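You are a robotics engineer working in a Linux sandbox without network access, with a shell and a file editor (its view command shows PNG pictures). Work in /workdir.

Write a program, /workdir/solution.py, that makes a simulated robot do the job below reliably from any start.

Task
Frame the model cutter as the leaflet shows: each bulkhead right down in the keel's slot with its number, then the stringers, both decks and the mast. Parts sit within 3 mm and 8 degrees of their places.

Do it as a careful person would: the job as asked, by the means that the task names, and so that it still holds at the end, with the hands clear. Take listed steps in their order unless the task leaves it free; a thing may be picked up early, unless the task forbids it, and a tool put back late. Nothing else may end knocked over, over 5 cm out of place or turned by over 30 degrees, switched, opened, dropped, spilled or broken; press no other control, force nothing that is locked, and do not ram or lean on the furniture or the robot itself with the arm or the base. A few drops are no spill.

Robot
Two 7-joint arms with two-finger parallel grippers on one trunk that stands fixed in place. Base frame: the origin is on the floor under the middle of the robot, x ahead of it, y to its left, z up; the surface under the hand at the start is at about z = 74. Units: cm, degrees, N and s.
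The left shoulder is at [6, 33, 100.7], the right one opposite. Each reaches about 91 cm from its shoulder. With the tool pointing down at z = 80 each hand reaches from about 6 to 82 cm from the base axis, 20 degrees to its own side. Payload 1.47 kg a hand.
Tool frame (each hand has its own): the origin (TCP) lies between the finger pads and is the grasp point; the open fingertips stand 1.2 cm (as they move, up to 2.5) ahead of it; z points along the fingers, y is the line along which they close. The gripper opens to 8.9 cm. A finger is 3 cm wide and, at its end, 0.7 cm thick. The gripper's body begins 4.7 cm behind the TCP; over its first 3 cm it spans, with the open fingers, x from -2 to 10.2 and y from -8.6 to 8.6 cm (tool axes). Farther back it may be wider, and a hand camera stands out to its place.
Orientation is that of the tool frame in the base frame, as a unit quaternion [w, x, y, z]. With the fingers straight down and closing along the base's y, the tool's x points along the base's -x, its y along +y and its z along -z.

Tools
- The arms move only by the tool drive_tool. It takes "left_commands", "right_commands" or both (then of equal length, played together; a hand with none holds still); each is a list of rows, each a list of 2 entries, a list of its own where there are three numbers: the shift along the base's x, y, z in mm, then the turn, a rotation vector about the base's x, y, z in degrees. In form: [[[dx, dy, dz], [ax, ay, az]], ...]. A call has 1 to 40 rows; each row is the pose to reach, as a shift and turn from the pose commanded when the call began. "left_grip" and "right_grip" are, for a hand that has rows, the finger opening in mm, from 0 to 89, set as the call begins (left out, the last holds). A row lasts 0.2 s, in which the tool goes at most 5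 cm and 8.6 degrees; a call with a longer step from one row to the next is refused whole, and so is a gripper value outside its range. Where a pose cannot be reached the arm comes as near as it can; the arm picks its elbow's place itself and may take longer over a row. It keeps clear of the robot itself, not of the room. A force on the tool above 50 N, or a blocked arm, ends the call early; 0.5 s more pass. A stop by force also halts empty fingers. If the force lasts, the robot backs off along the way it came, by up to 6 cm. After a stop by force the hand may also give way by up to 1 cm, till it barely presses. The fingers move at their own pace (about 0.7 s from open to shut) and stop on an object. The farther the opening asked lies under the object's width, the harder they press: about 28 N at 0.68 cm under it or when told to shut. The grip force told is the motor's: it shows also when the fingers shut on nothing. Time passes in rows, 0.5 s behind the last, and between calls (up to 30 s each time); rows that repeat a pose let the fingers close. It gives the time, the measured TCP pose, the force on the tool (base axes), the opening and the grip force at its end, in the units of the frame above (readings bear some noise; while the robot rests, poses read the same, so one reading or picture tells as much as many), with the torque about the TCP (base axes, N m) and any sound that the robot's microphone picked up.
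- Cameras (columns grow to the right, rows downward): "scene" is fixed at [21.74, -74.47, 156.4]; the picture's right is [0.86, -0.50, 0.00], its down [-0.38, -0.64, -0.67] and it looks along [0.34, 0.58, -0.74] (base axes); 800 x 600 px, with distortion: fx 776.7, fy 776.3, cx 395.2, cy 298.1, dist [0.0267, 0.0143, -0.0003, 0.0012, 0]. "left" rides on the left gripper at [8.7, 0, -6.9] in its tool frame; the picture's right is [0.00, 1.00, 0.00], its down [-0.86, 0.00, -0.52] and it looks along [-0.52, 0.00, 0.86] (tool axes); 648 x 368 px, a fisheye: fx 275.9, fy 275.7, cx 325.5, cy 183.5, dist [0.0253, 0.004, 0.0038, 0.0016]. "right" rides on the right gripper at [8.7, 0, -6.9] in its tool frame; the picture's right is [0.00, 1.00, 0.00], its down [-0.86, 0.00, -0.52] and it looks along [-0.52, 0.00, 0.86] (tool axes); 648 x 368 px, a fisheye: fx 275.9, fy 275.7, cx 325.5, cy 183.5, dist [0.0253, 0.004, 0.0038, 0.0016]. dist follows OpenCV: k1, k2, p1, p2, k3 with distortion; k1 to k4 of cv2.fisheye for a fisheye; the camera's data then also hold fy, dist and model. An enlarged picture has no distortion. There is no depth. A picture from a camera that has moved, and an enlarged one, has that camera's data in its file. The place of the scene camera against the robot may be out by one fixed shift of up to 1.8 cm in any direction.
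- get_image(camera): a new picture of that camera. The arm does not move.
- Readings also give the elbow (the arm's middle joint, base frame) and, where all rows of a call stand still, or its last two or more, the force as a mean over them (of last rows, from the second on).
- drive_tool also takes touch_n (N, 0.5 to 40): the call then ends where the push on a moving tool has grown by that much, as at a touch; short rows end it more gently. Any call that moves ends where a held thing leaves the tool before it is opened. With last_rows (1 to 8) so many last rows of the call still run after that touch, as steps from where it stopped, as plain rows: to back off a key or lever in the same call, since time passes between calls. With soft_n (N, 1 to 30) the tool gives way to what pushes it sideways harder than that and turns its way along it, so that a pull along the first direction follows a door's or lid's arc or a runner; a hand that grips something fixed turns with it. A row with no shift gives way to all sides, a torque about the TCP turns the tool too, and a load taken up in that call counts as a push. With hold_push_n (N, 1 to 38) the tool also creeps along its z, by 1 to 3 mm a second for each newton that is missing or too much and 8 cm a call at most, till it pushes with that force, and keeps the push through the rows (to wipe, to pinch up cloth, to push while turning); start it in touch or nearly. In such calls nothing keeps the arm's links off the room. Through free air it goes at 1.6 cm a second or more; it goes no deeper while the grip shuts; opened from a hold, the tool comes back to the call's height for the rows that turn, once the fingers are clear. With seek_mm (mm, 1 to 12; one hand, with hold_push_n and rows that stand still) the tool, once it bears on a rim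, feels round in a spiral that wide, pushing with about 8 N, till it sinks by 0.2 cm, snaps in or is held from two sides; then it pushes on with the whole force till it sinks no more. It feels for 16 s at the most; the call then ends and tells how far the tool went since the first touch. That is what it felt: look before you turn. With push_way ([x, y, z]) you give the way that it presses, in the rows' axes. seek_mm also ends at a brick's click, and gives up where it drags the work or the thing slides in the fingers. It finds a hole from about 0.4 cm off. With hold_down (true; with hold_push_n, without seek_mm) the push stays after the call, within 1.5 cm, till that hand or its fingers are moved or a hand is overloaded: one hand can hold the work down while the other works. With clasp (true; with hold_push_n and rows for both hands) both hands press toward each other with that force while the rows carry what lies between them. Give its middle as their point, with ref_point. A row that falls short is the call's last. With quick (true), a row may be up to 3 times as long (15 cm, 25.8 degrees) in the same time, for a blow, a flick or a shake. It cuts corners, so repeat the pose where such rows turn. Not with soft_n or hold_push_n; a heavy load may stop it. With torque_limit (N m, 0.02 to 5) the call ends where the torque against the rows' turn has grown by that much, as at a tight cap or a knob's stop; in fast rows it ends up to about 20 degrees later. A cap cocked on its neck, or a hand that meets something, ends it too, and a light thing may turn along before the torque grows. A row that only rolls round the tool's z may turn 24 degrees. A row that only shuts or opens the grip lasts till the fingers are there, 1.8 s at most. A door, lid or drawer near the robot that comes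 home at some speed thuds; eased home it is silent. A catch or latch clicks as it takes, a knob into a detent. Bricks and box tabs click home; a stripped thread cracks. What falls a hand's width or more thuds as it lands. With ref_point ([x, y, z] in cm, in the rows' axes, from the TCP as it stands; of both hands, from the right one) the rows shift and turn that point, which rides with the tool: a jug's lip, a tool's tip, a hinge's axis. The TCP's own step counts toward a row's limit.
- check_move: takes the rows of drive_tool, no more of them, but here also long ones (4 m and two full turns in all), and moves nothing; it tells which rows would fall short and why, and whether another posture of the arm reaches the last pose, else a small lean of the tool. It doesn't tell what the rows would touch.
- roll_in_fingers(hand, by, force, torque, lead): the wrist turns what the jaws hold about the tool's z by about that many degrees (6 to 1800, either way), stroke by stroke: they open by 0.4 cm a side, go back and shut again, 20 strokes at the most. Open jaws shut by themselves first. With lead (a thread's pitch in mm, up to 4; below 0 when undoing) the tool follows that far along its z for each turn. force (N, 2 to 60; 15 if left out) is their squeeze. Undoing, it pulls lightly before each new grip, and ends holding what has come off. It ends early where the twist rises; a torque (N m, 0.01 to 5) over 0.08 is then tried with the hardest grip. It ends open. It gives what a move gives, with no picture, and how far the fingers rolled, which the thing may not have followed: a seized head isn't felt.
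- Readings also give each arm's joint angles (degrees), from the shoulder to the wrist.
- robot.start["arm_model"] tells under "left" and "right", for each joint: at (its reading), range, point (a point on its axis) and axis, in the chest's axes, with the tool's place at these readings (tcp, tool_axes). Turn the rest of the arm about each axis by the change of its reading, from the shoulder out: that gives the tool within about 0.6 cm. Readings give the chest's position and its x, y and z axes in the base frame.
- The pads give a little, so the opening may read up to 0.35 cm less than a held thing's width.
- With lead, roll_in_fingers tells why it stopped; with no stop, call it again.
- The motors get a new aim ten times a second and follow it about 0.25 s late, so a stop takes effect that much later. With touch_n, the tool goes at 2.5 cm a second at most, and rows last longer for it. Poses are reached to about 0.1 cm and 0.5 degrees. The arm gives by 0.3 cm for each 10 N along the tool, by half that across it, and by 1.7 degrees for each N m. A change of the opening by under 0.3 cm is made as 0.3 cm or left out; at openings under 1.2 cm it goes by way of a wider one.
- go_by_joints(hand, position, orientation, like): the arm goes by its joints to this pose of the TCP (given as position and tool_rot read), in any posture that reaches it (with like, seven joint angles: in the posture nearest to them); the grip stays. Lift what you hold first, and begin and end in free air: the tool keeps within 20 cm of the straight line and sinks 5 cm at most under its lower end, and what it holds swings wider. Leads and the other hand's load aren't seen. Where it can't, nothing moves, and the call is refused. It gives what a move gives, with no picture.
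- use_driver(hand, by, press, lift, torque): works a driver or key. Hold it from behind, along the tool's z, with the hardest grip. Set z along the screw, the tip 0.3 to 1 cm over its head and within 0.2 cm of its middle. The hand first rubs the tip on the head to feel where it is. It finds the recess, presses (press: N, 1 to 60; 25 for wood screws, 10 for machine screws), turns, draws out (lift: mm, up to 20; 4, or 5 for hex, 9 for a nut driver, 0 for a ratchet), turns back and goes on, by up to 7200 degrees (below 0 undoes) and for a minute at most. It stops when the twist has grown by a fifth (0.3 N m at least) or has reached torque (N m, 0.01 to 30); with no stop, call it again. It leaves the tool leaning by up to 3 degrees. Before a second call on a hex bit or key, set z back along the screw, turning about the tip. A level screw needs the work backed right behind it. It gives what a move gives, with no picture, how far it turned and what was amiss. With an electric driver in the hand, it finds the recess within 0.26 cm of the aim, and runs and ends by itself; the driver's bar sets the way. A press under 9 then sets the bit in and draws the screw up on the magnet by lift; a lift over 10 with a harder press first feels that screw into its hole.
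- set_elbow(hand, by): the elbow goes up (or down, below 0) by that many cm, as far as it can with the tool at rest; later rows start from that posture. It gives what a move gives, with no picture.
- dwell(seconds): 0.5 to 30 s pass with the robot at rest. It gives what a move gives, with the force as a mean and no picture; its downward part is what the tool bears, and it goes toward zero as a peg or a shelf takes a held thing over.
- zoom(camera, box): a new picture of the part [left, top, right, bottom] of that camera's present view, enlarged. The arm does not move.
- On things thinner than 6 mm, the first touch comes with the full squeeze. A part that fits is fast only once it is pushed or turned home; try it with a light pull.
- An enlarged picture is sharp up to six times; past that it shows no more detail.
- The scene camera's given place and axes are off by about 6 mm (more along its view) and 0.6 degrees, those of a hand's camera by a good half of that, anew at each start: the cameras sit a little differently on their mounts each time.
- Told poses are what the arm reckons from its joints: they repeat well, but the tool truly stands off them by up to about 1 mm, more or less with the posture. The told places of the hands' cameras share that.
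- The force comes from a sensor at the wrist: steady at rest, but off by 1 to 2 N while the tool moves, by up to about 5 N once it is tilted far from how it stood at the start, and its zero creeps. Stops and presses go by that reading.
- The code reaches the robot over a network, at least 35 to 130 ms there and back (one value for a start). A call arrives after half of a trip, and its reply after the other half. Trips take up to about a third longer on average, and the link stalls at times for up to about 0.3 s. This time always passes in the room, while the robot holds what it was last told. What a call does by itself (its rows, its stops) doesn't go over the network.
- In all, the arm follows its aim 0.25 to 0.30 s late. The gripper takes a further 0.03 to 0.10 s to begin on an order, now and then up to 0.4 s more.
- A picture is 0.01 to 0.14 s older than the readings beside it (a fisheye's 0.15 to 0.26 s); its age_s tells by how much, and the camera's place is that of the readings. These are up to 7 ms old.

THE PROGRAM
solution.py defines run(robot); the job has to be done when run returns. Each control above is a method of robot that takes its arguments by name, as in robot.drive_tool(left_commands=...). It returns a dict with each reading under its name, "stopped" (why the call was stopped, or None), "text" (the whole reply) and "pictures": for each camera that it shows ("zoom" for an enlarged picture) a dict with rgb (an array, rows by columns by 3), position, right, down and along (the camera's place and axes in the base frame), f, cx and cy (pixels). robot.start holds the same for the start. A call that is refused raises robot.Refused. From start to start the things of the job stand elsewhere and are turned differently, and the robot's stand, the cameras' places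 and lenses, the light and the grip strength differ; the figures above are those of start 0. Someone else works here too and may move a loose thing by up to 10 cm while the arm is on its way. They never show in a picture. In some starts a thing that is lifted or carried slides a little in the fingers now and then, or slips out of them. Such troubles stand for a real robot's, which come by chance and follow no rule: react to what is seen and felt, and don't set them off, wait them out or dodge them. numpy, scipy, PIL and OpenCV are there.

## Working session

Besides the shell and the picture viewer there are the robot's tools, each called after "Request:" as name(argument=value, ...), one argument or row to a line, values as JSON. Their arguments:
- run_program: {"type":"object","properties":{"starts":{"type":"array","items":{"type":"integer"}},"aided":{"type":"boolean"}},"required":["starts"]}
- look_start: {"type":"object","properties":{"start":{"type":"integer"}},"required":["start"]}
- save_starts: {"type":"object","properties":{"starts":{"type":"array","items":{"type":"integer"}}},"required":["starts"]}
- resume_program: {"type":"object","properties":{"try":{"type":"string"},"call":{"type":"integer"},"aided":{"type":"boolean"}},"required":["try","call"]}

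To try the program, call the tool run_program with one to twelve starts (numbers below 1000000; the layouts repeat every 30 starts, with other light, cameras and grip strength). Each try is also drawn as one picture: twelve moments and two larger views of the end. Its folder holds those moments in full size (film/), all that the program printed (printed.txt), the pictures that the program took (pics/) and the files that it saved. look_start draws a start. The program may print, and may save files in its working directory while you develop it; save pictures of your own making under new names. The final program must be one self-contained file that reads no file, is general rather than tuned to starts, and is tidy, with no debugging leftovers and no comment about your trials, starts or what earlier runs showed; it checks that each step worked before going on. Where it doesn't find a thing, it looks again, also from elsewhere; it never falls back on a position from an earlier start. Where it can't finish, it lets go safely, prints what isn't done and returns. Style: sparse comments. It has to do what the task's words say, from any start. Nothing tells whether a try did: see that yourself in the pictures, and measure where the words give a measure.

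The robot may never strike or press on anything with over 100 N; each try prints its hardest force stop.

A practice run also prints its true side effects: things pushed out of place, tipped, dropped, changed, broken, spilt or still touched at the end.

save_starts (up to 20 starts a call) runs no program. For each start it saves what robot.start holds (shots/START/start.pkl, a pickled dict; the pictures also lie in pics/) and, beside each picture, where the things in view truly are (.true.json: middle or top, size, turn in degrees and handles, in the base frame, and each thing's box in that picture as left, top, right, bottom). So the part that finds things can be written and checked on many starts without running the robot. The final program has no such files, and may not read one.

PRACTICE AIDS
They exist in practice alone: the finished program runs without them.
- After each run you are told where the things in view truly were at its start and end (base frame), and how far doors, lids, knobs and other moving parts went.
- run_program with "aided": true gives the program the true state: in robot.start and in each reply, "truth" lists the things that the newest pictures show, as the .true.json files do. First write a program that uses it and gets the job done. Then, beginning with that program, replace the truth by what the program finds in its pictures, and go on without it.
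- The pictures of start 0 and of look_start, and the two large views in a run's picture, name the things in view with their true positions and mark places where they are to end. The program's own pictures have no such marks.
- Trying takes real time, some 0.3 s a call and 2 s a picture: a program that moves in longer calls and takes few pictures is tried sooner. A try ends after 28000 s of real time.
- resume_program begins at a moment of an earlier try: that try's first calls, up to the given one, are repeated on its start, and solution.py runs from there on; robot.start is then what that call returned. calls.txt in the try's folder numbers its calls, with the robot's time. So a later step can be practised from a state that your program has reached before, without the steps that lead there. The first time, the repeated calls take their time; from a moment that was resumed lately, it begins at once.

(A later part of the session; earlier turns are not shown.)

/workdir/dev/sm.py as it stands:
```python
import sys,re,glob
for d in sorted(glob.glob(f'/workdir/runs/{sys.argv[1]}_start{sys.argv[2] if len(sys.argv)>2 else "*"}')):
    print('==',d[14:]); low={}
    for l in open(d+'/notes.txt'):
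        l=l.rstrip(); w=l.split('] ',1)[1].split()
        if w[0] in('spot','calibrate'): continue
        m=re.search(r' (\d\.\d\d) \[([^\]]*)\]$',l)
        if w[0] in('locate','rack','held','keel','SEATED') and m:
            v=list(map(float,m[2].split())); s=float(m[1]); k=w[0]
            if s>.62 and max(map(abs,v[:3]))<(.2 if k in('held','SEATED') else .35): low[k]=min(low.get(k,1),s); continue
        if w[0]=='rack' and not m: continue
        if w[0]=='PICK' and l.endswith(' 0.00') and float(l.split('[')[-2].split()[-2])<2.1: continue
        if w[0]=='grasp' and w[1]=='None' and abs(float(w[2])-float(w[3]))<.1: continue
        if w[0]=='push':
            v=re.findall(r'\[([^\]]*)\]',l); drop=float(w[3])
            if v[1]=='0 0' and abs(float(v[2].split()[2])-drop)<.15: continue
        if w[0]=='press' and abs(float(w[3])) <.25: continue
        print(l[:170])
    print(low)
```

Request:
resume_program(
  try="021_start12",
  call=173,
  aided=true,
)

```text
start 12: the program ran to its end; ended at 907 s after 222 calls; force stops 0; side effects: none; picture: runs/022_start12/film.png
truly, at the start (base frame, cm): cutter keel middle [58.7, -18.6, 78.6], turned -91.0 degrees; number one bulkhead middle [31.8, -19.3, 77.6], turned -91.0 degrees; number two bulkhead middle [41.4, -19.5, 78.1], turned -91.0 degrees; number three bulkhead middle [36.8, -7.6, 78.0], turned -91.0 degrees; number four bulkhead middle [36.4, -31.2, 78.0], turned -91.0 degrees; number five bulkhead middle [41.2, -31.3, 78.0], turned -91.0 degrees; number six bulkhead middle [32.0, -7.5, 78.0], turned -91.0 degrees; number seven bulkhead middle [41.6, -7.7, 77.9], turned -91.0 degrees; number eight bulkhead middle [31.6, -31.1, 78.1], turned -91.0 degrees; number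 nine bulkhead middle [36.6, -19.4, 77.5], turned -91.0 degrees; stringer middle [65.5, 13.2, 74.7], turned 7.0 degrees; stringer middle [49.5, -46.8, 74.7], turned -152.0 degrees; pointed fore deck middle [36.0, 10.6, 74.9], turned 67.0 degrees; blunt aft deck middle [31.7, -48.1, 74.9], turned 107.0 degrees; wooden mast middle [41.0, -38.5, 82.3], turned 89.0 degrees; bulkhead rack middle [36.5, -20.9, 75.7], turned -91.0 degrees
truly, at the end (base frame, cm): cutter keel middle [58.7, -18.6, 78.6], turned -91.0 degrees; number one bulkhead middle [59.0, -2.6, 80.4], turned -1.0 degrees; number two bulkhead middle [58.9, -6.6, 80.4], turned -1.0 degrees; number three bulkhead middle [58.9, -10.6, 80.0], turned 179.0 degrees; number four bulkhead middle [36.0, -31.5, 76.5], turned -91.0 degrees; number five bulkhead middle [58.7, -18.6, 80.0], turned -1.0 degrees; number six bulkhead middle [58.6, -22.6, 80.0], turned -1.0 degrees; number seven bulkhead middle [58.6, -26.6, 80.0], turned -1.0 degrees; number eight bulkhead middle [58.5, -30.6, 80.5], turned 179.0 degrees; number nine bulkhead middle [58.4, -34.6, 80.4], turned -1.0 degrees; stringer middle [65.5, 13.2, 74.7], turned 7.0 degrees; stringer middle [49.5, -46.8, 74.7], turned -152.0 degrees; pointed fore deck middle [36.0, 10.6, 74.9], turned 67.0 degrees; blunt aft deck middle [31.7, -48.1, 74.9], turned 107.0 degrees; wooden mast middle [41.0, -38.5, 82.3], turned 89.0 degrees; cutter leaflet middle [81.1, -14.3, 87.3], turned -93.0 degrees
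the bulkhead 4 has to wait for the other bulkheads
the bulkhead 5 has to wait for the other bulkheads
the bulkhead 4 has to wait for the other bulkheads
42 pics 85 s cpu
```

Request:
resume_program(
  try="021_start9",
  call=131,
  aided=true,
)

```text
start 9: the program ran to its end; ended at 986 s after 282 calls; force stops 0; side effects: none; picture: runs/023_start9/film.png
truly, at the start (base frame, cm): cutter keel middle [57.6, -12.7, 78.6], turned -84.0 degrees; number one bulkhead middle [35.0, -10.7, 77.6], turned -90.0 degrees; number two bulkhead middle [44.6, -10.7, 78.1], turned -90.0 degrees; number three bulkhead middle [39.8, 1.1, 78.0], turned -90.0 degrees; number four bulkhead middle [39.8, -22.5, 78.0], turned -90.0 degrees; number five bulkhead middle [44.6, -22.5, 78.0], turned -90.0 degrees; number six bulkhead middle [35.0, 1.1, 78.0], turned -90.0 degrees; number seven bulkhead middle [44.6, 1.1, 77.9], turned -90.0 degrees; number eight bulkhead middle [35.0, -22.5, 78.1], turned -90.0 degrees; number nine bulkhead middle [39.8, -10.7, 77.5], turned -90.0 degrees; stringer middle [53.4, 18.3, 74.7], turned 16.0 degrees; stringer middle [54.0, -39.1, 74.7], turned -3.0 degrees; pointed fore deck middle [37.1, 14.9, 74.9], turned 107.0 degrees; blunt aft deck middle [36.7, -39.7, 74.9], turned -146.0 degrees; wooden mast middle [44.6, -29.7, 82.3], turned 90.0 degrees; mast middle [44.4, 29.8, 80.5], turned -90.0 degrees
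truly, at the end (base frame, cm): cutter keel middle [57.6, -12.7, 78.6], turned -84.0 degrees; number one bulkhead middle [55.9, 3.2, 80.4], turned -173.0 degrees; number two bulkhead middle [56.3, -0.7, 80.4], turned -174.0 degrees; number three bulkhead middle [34.7, 1.5, 76.6], turned -87.0 degrees; number four bulkhead middle [57.2, -8.7, 80.0], turned 6.0 degrees; number five bulkhead middle [57.6, -12.7, 80.0], turned 6.0 degrees; number six bulkhead middle [58.0, -16.6, 80.0], turned 6.0 degrees; number seven bulkhead middle [58.4, -20.6, 80.0], turned 6.0 degrees; number eight bulkhead middle [58.8, -24.6, 80.5], turned -174.0 degrees; number nine bulkhead middle [59.3, -28.6, 80.4], turned 5.0 degrees; stringer middle [53.4, 18.3, 74.7], turned 16.0 degrees; stringer middle [54.0, -39.1, 74.7], turned -3.0 degrees; pointed fore deck middle [37.1, 14.9, 74.9], turned 107.0 degrees; blunt aft deck middle [36.7, -39.7, 74.9], turned -146.0 degrees; wooden mast middle [42.3, -28.4, 82.3], turned 99.0 degrees; cutter leaflet middle [78.2, -4.0, 87.3], turned -91.0 degrees
the bulkhead 3 has to wait for the other bulkheads
the bulkhead 7 has to wait for the other bulkheads
the bulkhead 3 was not as it had been
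the bulkhead 3 was not as it had been
the bulkhead 3 was not as it had been
the bulkhead 7 was not as it had been
60 pics 158 s cpu
```

```bash
cd /workdir; python3 dev/sm.py 022 | cut -c1-150 | tail -12; python3 dev/sm.py 023 | grep -v "stand keel" | cut -c1-150 | tail -50
```

```text
[28 782]   dragged [0 -3.83 0.22 0.08 -0.08 -0.14] [0.4 0.3 0.2]
[31 803]   stand keel 0.91 1047 [0 -0.01 -0 0 0 0]
[31 803]   stand rack 0.82 2506 [-0.01 0 0.02 0.02 0 0.03]
[31 803]   identify bulkhead 4 2 0.15 [41.05 -31.65 80.99 -14.06 11.08 -88.28]
[31 803]   identify bulkhead 4 38 0.86 [32.86 -31.44 76.59 68.43 -69.89 -69.82]
[34 835]   stand keel 0.93 342 [-0 -0.06 0.04 -0.02 0.05 0.41]
[34 835]   stand rack 0.76 2590 [0 0 -0.02 -0.02 -0.04 0.04]
[34 835]   identify bulkhead 4 2 0.78 [32.88 -31.43 76.57 68.48 -70.15 -69.74]
[34 835] TROUBLE the bulkhead 4 has to wait for the other bulkheads
[34 835] PICK bulkhead 5 right 1.47 0.50 [0 0 1.21 0 -180 0] 4.24
[38 871] measure bulkhead 5 0.98 0.75 [0.52 -0.31 0.06 -0.03 -0.02 -0.27] (0.80 198) (0.55 389) [0.03 -0.01 -0.08 -0.21 -0.41 -0.01]
{'locate': 0.9, 'rack': 0.85, 'held': 0.72, 'keel': 0.96, 'SEATED': 0.86}
== 023_start9
[2 289]   stand rack 0.71 4730 [-0.01 -0.02 -0.06 0.02 0.08 -0.2]
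[2 289]   identify bulkhead 3 2 0 False
[2 289]   identify bulkhead 3 38 0.78 [44.59 0.39 81.04 10.37 10.28 89.31]
[5 319]   stand rack 0.70 4769 [-0.02 0.01 0 -0.02 -0.02 0.01]
[5 319]   identify bulkhead 3 2 0.80 [44.6 0.4 81.03 10.19 10.3 89.33]
[5 319] TROUBLE the bulkhead 3 has to wait for the other bulkheads
[5 319] PICK bulkhead 4 right 1.47 0.50 [0 0 1.21 0 -180 0] 0.06
[9 374] PICK bulkhead 5 right 1.47 0.50 [0 0 1.21 0 -180 0] 0.06
[13 426] PICK bulkhead 6 right 0.00 0.50 [0 0 -0.89 180 -0 -0] 0.06
[17 483] TROUBLE the bulkhead 7 has to wait for the other bulkheads
[17 483] PICK bulkhead 8 right 0.00 0.50 [0 0 -0.89 0 -180 0] 0.06
[21 536] PICK bulkhead 9 right 0.00 0.50 [0 0 -0.89 180 -0 -0] 0.06
[28 615]   stand rack 0.80 2916 [-0.01 -0.03 0 0.04 -0.01 -0.05]
[28 615]   identify bulkhead 7 2 0.77 [45.08 1.12 81.08 -3.34 3.65 -90.04]
[28 615] DRAG [43.91 0.41 83.51 -126.99 127.57 0] [-3.45 0.02 0]
[28 634]   touched [0.06 -0.03 -0.06 -0.24 -0.08 -0.1] [-0.2 -0.2 0.7]
[28 637]   dragged [0.03 3.48 0.19 -0.24 -0.08 -0.1] [-0.1 -0.2 0.3]
[31 659]   stand rack 0.90 2218 [0.01 -0 0.01 -0.04 0.01 0.02]
[31 659]   identify bulkhead 3 2 0.19 [44.57 0.42 81.48 10.45 9.56 89.16]
[31 659]   identify bulkhead 3 38 0.85 [36.95 0.44 76.53 -69.43 -69.27 68.92]
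[31 659] PICK bulkhead 3 right 5.07 7.60 [-0 -1.45 -4.9 -69.28 69.28 69.28] 0.00
[32 696] grasp None 7.60 4.91 [-0.29 0.2 0.57 -0.06 -0.77 -0.12] [1 0.5 10.1]
[35 716]   stand rack 0.52 2104 [-0.03 0.07 0.02 0.01 -0.03 0.94]
[35 716]   identify bulkhead 3 2 0 False
[35 716]   identify bulkhead 3 38 0.86 [35.24 1.25 76.09 -75.16 -76.43 65.39]
[35 716] TROUBLE the bulkhead 3 was not as it had been
[35 716] PICK bulkhead 3 right 4.73 7.60 [-0 -1.09 -5.47 -54.34 54.34 77.6] 11.22
[36 752] grasp None 7.60 6.32 [-0.07 0.04 0.18 -0.19 -0.27 0.16] [1.5 -0.2 4.1]
[39 772]   stand rack 0.20 2020 [0.34 -0.31 0.04 0.01 -0.06 0.02]
[40 778]   identify bulkhead 3 2 0.34 [34.57 1.24 75.53 -77.92 -81.53 64.19]
[40 778]   identify bulkhead 3 38 0.88 [34.19 1.2 75.01 -87.58 -92.29 54.65]
[40 778] TROUBLE the bulkhead 3 was not as it had been
[40 778] PICK bulkhead 3 right 4.73 7.60 [-0 -1.09 -5.47 -54.34 -54.34 -77.6] 8.45
[41 814] grasp None 7.60 0.00 [-0.01 0.02 0 -0.18 -0.04 -0.09] [-0.4 -0.8 3.3]
[44 838]   stand rack 0.35 2362 [-0.09 -0.45 -0.04 -0.02 0.02 0.31]
[45 843]   identify bulkhead 3 2 0.15 [34.02 1.05 74.94 -83.58 -94.13 55.75]
[45 843]   identify bulkhead 3 38 0.83 [32.01 1.41 74.99 -87.67 -92.91 54.73]
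[45 843] TROUBLE the bulkhead 3 was not as it had been
[45 843] PICK bulkhead 7 right 0.00 0.50 [0 0 -0.89 180 -0 -0] 4.45
[46 865] locate bulkhead 7 0.32 [-0.13 0.02 0 -0.01 0.01 -0.01]
[49 882]   stand rack 0.76 2201 [0.08 -0.46 -0.04 -0.01 0.08 1.19]
[49 882]   identify bulkhead 7 2 0 False
[49 882]   identify bulkhead 7 38 0.86 [40.49 2.5 81.09 0.38 0.22 93.05]
[52 914]   stand rack 0.90 2323 [0.03 -0.01 -0.01 -0.01 -0.02 0.15]
[52 914]   identify bulkhead 7 2 0.92 [40.46 2.48 81.08 0.1 -0.07 93.08]
[52 914] TROUBLE the bulkhead 7 was not as it had been
[56 951] measure bulkhead 7 0.95 0.92 [0.14 -0.12 0.06 -0.03 -0.09 0.08] (0.79 152) (0.67 341) [0.04 -0.02 -0.04 0.42 0.31 0.21]
{'locate': 0.64, 'rack': 0.82, 'held': 0.77, 'keel': 0.95, 'SEATED': 0.83}
```

```bash
cd /workdir; ls; wc -l src/*.py; ls runs 2>/dev/null | tail -5; ls dev
```

```text
dev
old
pics
runs
shots
solution.py
src
start0
   255 src/a_geom.py
   113 src/b_models.py
   448 src/c_view.py
   188 src/d_arm.py
   181 src/e_things.py
   160 src/f_bench.py
   245 src/g_survey.py
   159 src/h_plan.py
   347 src/i_build.py
  2096 total
021_start3
021_start4
021_start9
022_start12
023_start9
bq.pkl
cal17.pkl
col.py
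col2.py
common.py
dig.npy
digits.pkl
digits2.pkl
e1.py
e10.py
e11.py
e2.py
e3.py
e4.py
e5.py
e6.py
e7.py
e8.py
e9.py
full.py
ids.py
lg.py
lib0.py
m.png
m_a.png
m_b.png
mat.py
mkres.py
mock.py
mont.py
o0.txt
o1.txt
o2.txt
old_keel.py
p1.py
p2.py
p3.py
p4.py
p5.py
p6.py
p7.py
plates.sh
rec.py
rect.py
reg.py
rk.py
sm.py
st.py
sub.py
sv.py
t.py
tab.py
tm.py
why.py
```

```bash
cd /workdir; cat src/a_geom.py src/b_models.py
```

```text
"""Frames the model cutter: nine bulkheads, two stringers, both decks and the mast.

Every part has an edge model that is fitted to the hand cameras' pictures. Units: cm, degrees, N.
"""
import contextlib
import functools
import itertools

import cv2
import numpy as np
from scipy.optimize import least_squares, linear_sum_assignment
from scipy.spatial import cKDTree
from scipy.spatial.transform import Rotation

X, Y, Z = np.eye(3)


# ---------------------------------------------------------------- rigid motions

def first_item(pair):
    return pair[0]


def vec(*values):
    return np.array(values, float)


def unit(v):
    return v / (np.linalg.norm(v, axis=-1, keepdims=True) + 1e-12)


def shift(x=0.0, y=0.0, z=0.0):
    pose = np.eye(4)
    pose[:3, 3] = x, y, z
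    return pose


def turn(axis, degrees=1.0):
    pose = np.eye(4)
    pose[:3, :3] = cv2.Rodrigues(np.radians(degrees) * np.asarray(axis, float))[0]
    return pose


def twist(x):
    """Shift x[:3] and rotation vector x[3:], in degrees, as a pose."""
    pose = turn(x[3:6])
    pose[:3, 3] = x[:3]
    return pose


def frame_of(origin, axes):
    pose = shift(*origin)
    pose[:3, :3] = Rotation.from_matrix(np.array(axes, float).T).as_matrix()
    return pose


def turned(pose, rotation):
    """The pose turned about its own origin by a rotation given in the base's axes."""
    result = pose.copy()
    result[:3, :3] = rotation[:3, :3] @ pose[:3, :3]
    return result


def inverse(pose):
    result = np.eye(4)
    result[:3, :3] = pose[:3, :3].T
    result[:3, 3] = -pose[:3, :3].T @ pose[:3, 3]
    return result


def apply(pose, points):
    return np.asarray(points, float) @ pose[:3, :3].T + pose[:3, 3]


def rotvec(pose):
    return np.degrees(Rotation.from_matrix(pose[:3, :3]).as_rotvec())


def flat(x, y, z, yaw):
    return shift(x, y, z) @ turn(Z, yaw)


def heading(direction):
    return float(np.degrees(np.arctan2(direction[1], direction[0])))


def wrap(degrees):
    return (degrees + 180) % 360 - 180


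def angle_between(a, b):
    return float(np.degrees(np.arccos(np.clip(unit(a) @ unit(b), -1, 1))))


def swivel(a, b):
    """The least rotation that turns one direction into another."""
    return turn(unit(np.cross(a, b)), angle_between(a, b))


def about(point, rotation):
    return shift(*point) @ rotation @ shift(*-np.asarray(point))


def overlay(points, targets):
    """The level motion that lays points of the plane onto their targets."""
    a, b = (np.array(group) @ (1, 1j) for group in (points, targets))
    spin = np.exp(1j * np.angle(np.vdot(a - a.mean(), b - b.mean())))
    move = b.mean() - spin * a.mean()
    return flat(move.real, move.imag, 0, np.degrees(np.angle(spin)))


def gap(a, b):
    """Distance and angle between two poses."""
    return np.linalg.norm(a[:3, 3] - b[:3, 3]), np.linalg.norm(rotvec(inverse(a) @ b))


# ---------------------------------------------------------------- edge models

PLANES = {"xy": np.eye(4), "xz": turn(X, 90), "yz": turn(Z, 90) @ turn(X, 90)}


def rectangle(x0, x1, y0, y1):
    return [(x0, y0), (x1, y0), (x1, y1), (x0, y1)]


def circle(x, y, radius, corners=16):
    angles = np.arange(corners) * 2 * np.pi / corners
    return np.c_[x + radius * np.cos(angles), y + radius * np.sin(angles)]


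def mirrored(half):
    return list(half) + [(-x, y) for x, y in reversed(list(half))]


def anticlockwise(outline):
    a = np.array(outline, float)
    b = np.roll(a, -1, axis=0)
    return a if np.sum(a[:, 0] * b[:, 1] - a[:, 1] * b[:, 0]) > 0 else a[::-1]


class Shape:
    """Prisms that hide things, and points along the edges that show in pictures.

    A row of `edges` holds a point, the edge's direction and the normals of its two faces.
    """

    def __init__(self, spacing=0.2, least=1, mahogany=False):
        self.spacing, self.least, self.mahogany = spacing, least, mahogany
        self.edges = np.zeros((0, 4, 3))
        self.solids = []

    def _edge(self, a, b, first, second, weight=1):
        count = max(self.least, round(weight * np.linalg.norm(b - a) / self.spacing))
        rows = np.empty((count, 4, 3))
        rows[:, 0] = a + (np.arange(count)[:, None] + 0.5) / count * (b - a)
        rows[:, 1:] = unit(b - a), first, second
        return rows

    def _take(self, rows, pose):
        rows = rows @ pose[:3, :3].T
        rows[:, 0] += pose[:3, 3]
        self.edges = np.concatenate([self.edges, rows])

    def prism(self, outline, low, high, plane="xy", rims=(-1, 1), sides=1):
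        outline = anticlockwise(outline)
        self.solids.append((PLANES[plane], outline, low, high))
        a = np.c_[outline, np.zeros(len(outline))]
        b = np.roll(a, -1, axis=0)
        out = np.cross(unit(b - a), Z)
        rows = [np.zeros((0, 4, 3))]
        for k in range(len(a)):
            for side in rims:
                level = Z * (high if side > 0 else low)
                rows.append(self._edge(a[k] + level, b[k] + level, side * Z, out[k]))
            if sides:
                rows.append(self._edge(a[k] + Z * low, a[k] + Z * high, out[k - 1], out[k], sides))
        self._take(np.concatenate(rows), PLANES[plane])
        return self

    def block(self, outline, low, high, plane="xy"):
        return self.prism(outline, low, high, plane, rims=(), sides=0)

    def mark(self, outline, pose):
        """An outline drawn on the face whose frame is `pose`."""
        a = np.c_[outline, np.zeros(len(outline))]
        self._take(np.concatenate([self._edge(p, q, Z, Z) for p, q in zip(a, np.roll(a, -1, axis=0))]), pose)
        return self

    def add(self, other, pose=np.eye(4), edges=True):
        self.solids += [(pose @ frame, outline, low, high) for frame, outline, low, high in other.solids]
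        if edges:
            self._take(other.edges, pose)
        return self

    def across(self, axis):
        """The shape with only those edges that run across the axis."""
        shape = Shape().add(self)
        shape.edges = self.edges[np.abs(self.edges[:, 1] @ axis) < 0.5]
        return shape

    def corners(self):
        return np.concatenate([apply(frame, np.c_[outline, np.full(len(outline), level)])
                               for frame, outline, low, high in self.solids for level in (low, high)])

    def surface(self, spacing=0.45):
        """Points all over the solids."""
        points = []
        for frame, outline, low, high in self.solids:
            rim = np.concatenate([np.linspace(a, b, int(np.linalg.norm(b - a) / spacing) + 1, endpoint=False)
                                  for a, b in zip(outline, np.roll(outline, -1, axis=0))])
            grid = itertools.product(*[np.arange(a, b, spacing) for a, b in zip(outline.min(0), outline.max(0))])
            face = [point for point in grid if cv2.pointPolygonTest(np.float32(outline), point, False) > 0]
            layers = [(rim, z) for z in np.linspace(low, high, int((high - low) / spacing) + 2)]
            points += [apply(frame, np.c_[layer, np.full(len(layer), z)])
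                       for layer, z in layers + [(face, low), (face, high)] if len(layer)]
        return np.concatenate(points)

    def hides(self, points, eye):
        """Which points cannot be seen from the eye."""
        hidden = np.zeros(len(points), bool)
        for frame, outline, low, high in self.solids:
            back = inverse(frame)
            start = apply(back, points)
            ray = apply(back, eye) - start + 1e-9
            t0 = (np.r_[outline.min(0), low] - start) / ray
            t1 = (np.r_[outline.max(0), high] - start) / ray
            enter = np.maximum(np.minimum(t0, t1).max(1), 0)
            leave = np.minimum(np.maximum(t0, t1).min(1), 1)
            near = np.flatnonzero((enter < leave) & ~hidden)
            if not len(near):
                continue
            a = (start[near] + (enter[near, None] + 1e-6) * ray[near])[:, None, :2]
            d = ((leave - enter)[near, None] * ray[near])[:, None, :2]
            side, to = np.roll(outline, -1, axis=0) - outline, outline - a
            det = d[..., 0] * side[:, 1] - d[..., 1] * side[:, 0] + 1e-15
            along = (to[..., 0] * side[:, 1] - to[..., 1] * side[:, 0]) / det
            across = (to[..., 0] * d[..., 1] - to[..., 1] * d[..., 0]) / det
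            crossed = (across >= 0) & (across < 1) & (along > 0)
            hidden[near] = (crossed.sum(1) % 2 == 1) | (crossed & (along < 1)).any(1)
        return hidden

    def seen(self, eye):
        """The rows of `edges` that show from the eye."""
        edges = self.edges
        ray = unit(eye - edges[:, 0])
        first, second = (ray * edges[:, 2]).sum(1), (ray * edges[:, 3]).sum(1)
        bend = (edges[:, 2] * edges[:, 3]).sum(1)
        rim = first * second <= 0
        crease = (np.minimum(first, second) > 0.13) & ((bend < 0.85) | (bend > 0.99999))
        edges = edges[(rim | crease) & (np.abs((ray * edges[:, 1]).sum(1)) < 0.95)]
        return edges[~self.hides(lifted(edges), eye)]


def lifted(edges):
    return edges[:, 0] + 0.01 * (edges[:, 2] + edges[:, 3])


# ---------------------------------------------------------------- the kit

TABLE = 74.0
DECK_LEVEL = 9.2

# Number: width, height and fullness of the section.
BULKHEADS = {1: (4.8, 5.6, 1.3), 2: (7.2, 6.1, 1.55), 3: (9.0, 6.4, 1.9), 4: (10.0, 6.4, 2.3), 5: (10.6, 6.4, 2.5),
             6: (10.3, 6.4, 2.3), 7: (9.6, 6.3, 1.95), 8: (8.4, 6.0, 1.7), 9: (6.6, 5.5, 1.5)}

# Outlines of the numbers on the keel's board, in tenths of a millimetre.
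DIGITS = {
    1: "-16,101 -68,69 -74,29 -25,67 -16,63 -17,-77 -21,-84 -71,-81 -71,-111 70,-111 72,-106 75,-81 26,-84 23,-78 "
       "24,103",
    2: "-37,97 -61,78 -70,57 -77,44 -35,43 -21,69 5,72 23,63 29,39 19,18 -62,-59 -74,-83 -77,-111 68,-111 71,-106 "
       "73,-77 -16,-79 -32,-76 -14,-57 42,-10 59,10 67,31 66,64 52,86 30,98 -1,103",
    3: "-15,104 -47,95 -65,77 -76,53 -70,49 -36,47 -27,67 -10,74 7,73 19,65 26,48 22,26 6,15 -25,14 -25,-21 -17,-17 "
       "10,-20 25,-30 31,-45 28,-65 14,-78 -7,-81 -27,-74 -41,-49 -65,-52 -86,-48 -65,-87 -47,-102 -22,-110 11,-111 "
       "47,-101 69,-73 69,-33 51,-11 23,-3 60,21 66,55 58,79 40,95 17,103",
    4: "16,65 16,46 16,-36 11,-38 -54,-39 -48,-33 | 12,102 6,99 -82,-36 -83,-60 -78,-67 13,-66 17,-71 15,-110 "
       "21,-110 56,-113 52,-64 85,-70 83,-36 54,-40 54,98 49,102",
    5: "-62,102 -69,-17 -32,-15 -12,0 15,-1 33,-20 35,-50 26,-71 5,-81 -23,-76 -36,-54 -80,-56 -68,-77 -54,-96 "
       "-29,-109 9,-111 40,-103 61,-86 74,-62 75,-17 61,11 36,28 -2,32 -31,13 -26,69 -21,74 63,73 63,78 67,102",
    6: "-4,-3 21,-9 33,-34 29,-63 17,-76 5,-80 -10,-79 -25,-68 -33,-41 -28,-15 | 11,103 -26,98 -53,77 -69,41 -74,-3 "
       "-71,-45 -59,-79 -37,-102 -8,-111 24,-109 47,-98 63,-79 72,-48 68,-11 47,15 21,24 -8,23 -36,2 -38,11 -28,52 "
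       "-12,70 13,71 30,52 69,55 57,76 42,93",
    7: "64,102 -62,102 -75,107 -72,74 -73,69 13,69 35,72 -27,-31 -44,-107 -39,-111 -5,-111 0,-107 4,-70 21,-15 70,69 "
       "72,104",
    8: "-11,-13 16,-15 32,-31 32,-66 16,-84 -16,-84 -32,-68 -35,-37 -26,-22 | -16,75 10,76 27,63 28,28 12,13 -13,14 "
       "-28,28 -29,59 | -14,103 -49,91 -67,69 -70,43 -63,21 -36,0 -64,-18 -74,-40 -74,-64 -66,-84 -49,-100 -20,-110 "
       "20,-110 53,-98 72,-72 72,-32 56,-10 33,-3 65,25 68,59 56,83 33,99",
    9: "-6,72 17,67 32,37 27,5 2,-8 -21,-2 -33,20 -32,51 -21,66 | -15,102 -43,93 -62,76 -72,53 -72,10 -56,-20 "
       "-30,-35 7,-34 40,-6 29,-51 21,-69 4,-80 -20,-79 -34,-58 -70,-62 -65,-77 -47,-101 -21,-110 8,-111 38,-100 "
       "61,-70 71,-28 70,32 61,64 46,87 21,100",
}


def slot_of(number):
    return 4.0 * number - 20


def cut(middle, width, mouth, floor):
    """A chamfered slot in an outline that runs to the right."""
    left, right, throat = middle - width / 2, middle + width / 2, mouth - 0.225
    return [(left - 0.15, mouth), (left, throat), (left, floor), (right, floor), (right, throat), (right + 0.15, mouth)]


def keel_shape():
    """x runs from the bow to the stern; the origin is under the middle of the board."""
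    bow = [(-15.5, 1.6), (-17.25, 2.0), (-19.0, 3.2), (-20.2, 5.6), (-20.7, 9.2), (-19.0, 9.2), (-17.6, 7.0)]
    slots = [corner for number in BULKHEADS for corner in cut(slot_of(number), 0.536, 7.0, 5.0)]
    stern = [(17.6, 7.0), (18.6, 9.2), (20.0, 9.2), (20.0, 8.0), (18.5, 1.6)]
    shape = Shape().prism(bow + slots + stern, -0.25, 0.25, "xz")
    shape.prism(rectangle(-21.5, 21.5, -6.79, 6.79), 0, 1.48, rims=(1,), sides=0)
    shape.block(rectangle(-15.2, 18.2, -1.2, 1.2), 1.4, 2.4)
    shape.prism(rectangle(-2.8, -1.2, -0.8, 0.8), 7.0, 8.6).mark(circle(-2, 0, 0.45), shift(z=8.6))
    for number, text in DIGITS.items():
        for loop in text.split("|"):
            outline = np.array([pair.split(",") for pair in loop.split()], float) / 100
            shape.mark(outline, shift(slot_of(number), -5.2, 1.62))
    return shape


def bulkhead_shape(number):
    """The origin is the middle of the top edge; y is across the faces."""
    width, height, fullness = BULKHEADS[number]
    angles = np.linspace(0, np.pi / 2, 9)
    side = zip(0.8 + (width / 2 - 0.8) * np.cos(angles) ** (2 / fullness), -height * np.sin(angles) ** (2 / fullness))
    notch = cut(2.8, 0.87, 0, -0.7) if 3 <= number <= 7 else []
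    slot = [(0.418, -height), (0.268, 0.225 - height), (0.268, -4.2)]
    shape = Shape(0.15).prism(mirrored(notch + list(side) + slot), -0.25, 0.25, "xz", sides=3)
    if number in (2, 8):
        shape.prism(rectangle(-0.9, 0.9, -0.25, 0.25), 0, 0.4, rims=())
        shape.mark(rectangle(-0.8, 0.8, -0.15, 0.15), shift(z=0.6))
    return shape


def rack_shape():
    shape = Shape(0.3, mahogany=True)
    shape.prism(rectangle(-17.49, 17.49, -6.18, 6.18), 0, 0.74, rims=(1,), sides=0)
    for row, side in itertools.product((-4.8, 0, 4.8), (-1, 1)):
        shape.prism(rectangle(-17, 17, row + 0.33 * side, row + 0.9 * side), 0.7, 2.26, rims=(1,), sides=0)
    shape.prism(rectangle(17.5, 20.4, 3.4, 6.2), 0, 0.74, rims=(1,), sides=0)
    return shape.prism(circle(19, 4.8, 0.9), 0.7, 3.4, rims=(1,))


def rack_seams():
    """The rack's fainter edges: round its base and along the feet of its rails."""
    shape = Shape(0.3).mark(rectangle(-17.49, 17.49, -6.18, 6.18), shift(z=0.02))
    for row, side in itertools.product((-4.8, 0, 4.8), (-1, 1)):
        shape.mark(rectangle(-17.02, 17.02, row + 0.31 * side, row + 0.92 * side), shift(z=0.76))
    return shape


def stringer_shape():
    return Shape(0.35, 10, mahogany=True).prism(rectangle(-9.5, 9.5, -0.4, 0.4), 0, 1.4)


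def deck_shape(half_outline, house):
    """x points to the stern; the origin is in the underside."""
    outline = half_outline + [(x, -y) for x, y in reversed(half_outline)]
    shape = Shape(0.15).prism(outline, 0, 0.3, rims=(1,), sides=0).mark(outline, turn(X, 180))
    shape.prism(rectangle(house - 1.85, house + 1.85, -1.4, 1.4), 0.3, 1.8)
    for x, y in itertools.product(house + vec(-0.925, 0, 0.925), (-0.6, 0.6)):
        shape.mark(rectangle(x - 0.25, x + 0.25, y - 0.4, y + 0.4), shift(z=1.82))
    return shape


def mast_shape():
    """The origin is the middle of the foot."""
    shape = Shape(0.3).prism(circle(0, 0, 0.4, 24), 0, 11.6, rims=(-1,))
    return shape.block(circle(0, 0, 0.35), 11.6, 13).prism(circle(0, 0, 0.31, 24), 13, 15, rims=(1,))
```

```bash
cd /workdir; cat src/h_plan.py
```

```text
# ---------------------------------------------------------------- choosing grips

HOVER = 8.0
GAPE = 1.3
RELEASE = 0.8
MEETINGS = [(44, 4), (44, -12), (54, 4)]


def tilt(pose):
    return angle_between(pose[:3, 2], -Z)


def closing_boxes(width, gape):
    return np.r_[hand_boxes(width), hand_boxes(min(width + gape, 8.9))]


class Plan:
    """The ways in which a part can get to its place, from where it lies or from the hand that has it."""

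    def __init__(self, bench, part, moved=(0, 0, 0), without=None):
        self.bench, self.part, self.pose = bench, part, shift(*moved) @ part.pose
        self.points, self.places = bench.obstacles(part, without), bench.places(part)
        self.margin = 0.02 if part.holder in bench.arms else 0.08
        for name in ("can_take", "drop", "finishers"):
            setattr(self, name, functools.lru_cache(None)(getattr(self, name)))

    def strain(self, arm, pose):
        """How awkward a pose is: leaning, far back, with the camera outward, or on the other arm's side."""
        position = pose[:3, 3]
        outward = pose[:3, 0] @ unit(position - self.bench.keel.pose[:3, 3] + 10 * X)
        return (tilt(pose) / 20 + 0.4 * outward + max(self.bench.overreach(position) + 3, 0) / 2
                + 0.5 * (arm is not self.bench.nearer_arm(position)))

    def free(self, boxes, pose, margin, beyond=0.0):
        corners = apply(pose, box_corners(boxes))
        return (corners[:, 2].min() > TABLE + margin and self.bench.overreach(corners) < beyond
                and clearance(boxes, pose, self.points) > margin and self.bench.fenced(boxes, pose) > 0)

    def can_take(self, arm, grip):
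        pose, beyond = self.pose @ grip.tool, max(self.bench.overreach(self.part.centre) + 2.5, 0)
        return (self.free(closing_boxes(grip.width, GAPE), pose @ shift(z=-0.25), 0.1, beyond)
                and self.free(hand_boxes(8.9), pose @ shift(z=-HOVER), 0.5, beyond)
                and arm.reaches(pose, pose @ shift(z=-HOVER), shift(z=HOVER) @ pose))

    def drop(self, arm, grip, k):
        """How far over the k-th place the fingers have to let go; None if that is too far or out of reach."""
        pose, boxes = self.bench.keel.pose @ self.places[k] @ grip.tool, closing_boxes(grip.width, RELEASE)

        def free(height):
            return self.free(boxes, shift(z=height) @ pose, self.margin)

        if not (all(free(self.part.slack + up) for up in (0, 2, 4)) and arm.reaches(pose, shift(z=HOVER) @ pose)):
            return None
        heights = np.r_[np.arange(self.part.slack, 0, -0.1), 0]
        return min(itertools.takewhile(free, heights))

    def endings(self, arm, grip):
        """The places at which this grip has the hand fairly upright, each with its cost."""
        poses = [(self.bench.keel.pose @ place @ grip.tool, k) for k, place in enumerate(self.places)]
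        return [(self.strain(arm, pose), k) for pose, k in poses if tilt(pose) < 62]

    def landing(self, arm, grip):
        """The best place for a part held like this and the height to let go at, or None."""
        for _, k in sorted(self.endings(arm, grip)):
            if self.drop(arm, grip, k) is not None:
                return self.places[k], self.drop(arm, grip, k)
        return None

    def finishers(self, arm):
        """The best grips with which this arm can fit the part."""
        ways = [(grip.cost + min(ends)[0], grip) for grip in self.part.grips if (ends := self.endings(arm, grip))]
        return list(itertools.islice((grip for _, grip in sorted(ways, key=first_item) if self.landing(arm, grip)), 40))

    def takes(self):
        """The arms and grips that have the hand fairly upright where the part lies, each with its cost."""
        return [(grip.cost + self.strain(arm, pose), arm, grip) for grip in self.part.grips for arm in self.bench.arms
                if tilt(pose := self.pose @ grip.tool) < 62]

    def takeable(self):
        return any(self.can_take(arm, grip) for _, arm, grip in self.takes())

    def first_grip(self):
        """The arm and the grip to pick the part up with, or None. One that needs no handover comes first."""
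        takes = self.takes()
        direct = [(cost + more, arm, grip, k) for cost, arm, grip in takes for more, k in self.endings(arm, grip)]
        for _, arm, grip, k in sorted(direct, key=first_item):
            if self.can_take(arm, grip) and self.drop(arm, grip, k) is not None:
                return arm, grip
        ways = (way for _, *way in sorted(takes, key=first_item) if self.can_take(*way))
        ways = list(itertools.islice(ways, 24))
        for hops, (arm, grip) in itertools.product((1, 2), ways):
            if self.handover(arm, grip, hops):
                return arm, grip
        return ways[0] if ways else None

    def drags(self):
        """Moves that should bring the part to where it can be taken: a leaning bulkhead is tipped back, else slid."""
        normal = self.pose[:3, 1] * np.sign(self.pose[2, 1])
        if self.part in self.bench.bulkheads and 0.1 < normal[2] < 0.6:
            yield (6.4 * normal[2] + 2) * unit(normal * (1, 1, 0))
        cloud, others = apply(self.pose, self.part.cloud[::3]), together(self.bench.known(self.part))
        moves = []
        for length, bearing in itertools.product((3, 6, 9), range(0, 360, 15)):
            move = apply(turn(Z, bearing), length * X)
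            path = np.concatenate(cloud + np.linspace(0, move, 2 * length)[:, None] + 0.4 * Z)
            snag = others.hides(path, path + 0.001).mean()
            if snag < 0.03 and cv2.pointPolygonTest(self.bench.ground, (self.part.centre + move)[:2], True) > 1:
                moves.append((100 * snag + length, move))
        yield from (move for _, move in sorted(moves, key=first_item) if Plan(self.bench, self.part, move).takeable())

    def presser(self, move):
        """An arm and a pose with its shut fingertips on top of the part and with room for the move; or None."""
        hand, cloud = hand_boxes(0), apply(self.pose, self.part.cloud)
        order = np.argsort(np.linalg.norm((cloud - cloud.mean(0))[:, :2], axis=1) - 2 * cloud[:, 2])
        offsets = [(0, 0), (0, 0.45), (0, -0.45), (1.3, 0), (-1.3, 0)]
        for offset, point, yaw in itertools.product(offsets, cloud[order[:80:4]], range(0, 360, 45)):
            pose = shift(*point) @ downward(heading(move) + yaw) @ shift(*offset, -tip_length(0))
            if (clearance(hand, shift(z=0.15) @ pose, cloud) > 0
                    and all(self.free(hand, shift(*share * move) @ pose, 0.12) for share in np.linspace(0, 1, 6))):
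                for arm in self.bench.arms:
                    if arm.reaches(pose, shift(*move) @ pose, shift(z=HOVER) @ pose):
                        return arm, pose
        return None

    def handover(self, giver, held, hops):
        """The other hand's grip and a pose of the part for passing it on, if that many handovers lead to its place."""
        taker = self.bench.other(giver)
        grips = self.finishers(taker) if hops == 1 else sorted(self.part.grips, key=lambda grip: grip.cost)
        giving = closing_boxes(held.width, GAPE)
        for grip in grips:
            if (separation(giving, held.tool, closing_boxes(grip.width, GAPE), grip.tool) > 0.35
                    and separation(giving, held.tool, hand_boxes(8.9), grip.tool @ shift(z=-HOVER)) > 1
                    and (hops == 1 or self.handover(taker, grip, 1))):
                meeting = self.meeting({giver: held, taker: grip})
                if meeting is not None:
                    return grip, meeting
        return None

    def meeting(self, grips):
        """A pose of the part in free air at which each arm can have its grip, or None."""
        right, left = (apply(grips[arm].tool, -20 * Z) for arm in self.bench.arms)
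        facing, ways = swivel(left - right, Y) @ shift(*-self.part.middle), []
        for roll, yaw in itertools.product(range(0, 360, 30), (0, 25, -25)):
            pose = turn(Z, yaw) @ turn(Y, roll) @ facing
            tilts = [tilt(pose @ grip.tool) for grip in grips.values()]
            if max(tilts) < 100:
                ways += [(sum(tilts) / 30 + abs(yaw) / 40 + height / 6 + k, shift(*spot, TABLE + height) @ pose)
                         for k, spot in enumerate(MEETINGS) for height in (17, 23, 30)]
        load, hand = np.array([(self.part.corners.min(0), self.part.corners.max(0))]), hand_boxes(8.9)
        ways = [(cost + self.part.attempts // 2 * np.sin(k * self.part.attempts), pose) for k, (cost, pose) in enumerate(ways)]
        for _, pose in sorted(ways, key=first_item)[:80]:
            tools = [(arm, pose @ grip.tool, pose @ grip.tool @ shift(z=-HOVER)) for arm, grip in grips.items()]
            if (self.free(load, pose, 2.5) and all(self.free(hand, tool, 2.5) for _, tool, _ in tools)
                    and all(self.bench.aloft(apply(tool, box_corners(hand))) for _, tool, _ in tools)
                    and all(arm.reaches(*poses) for arm, *poses in tools)):
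                return pose
        return None
```

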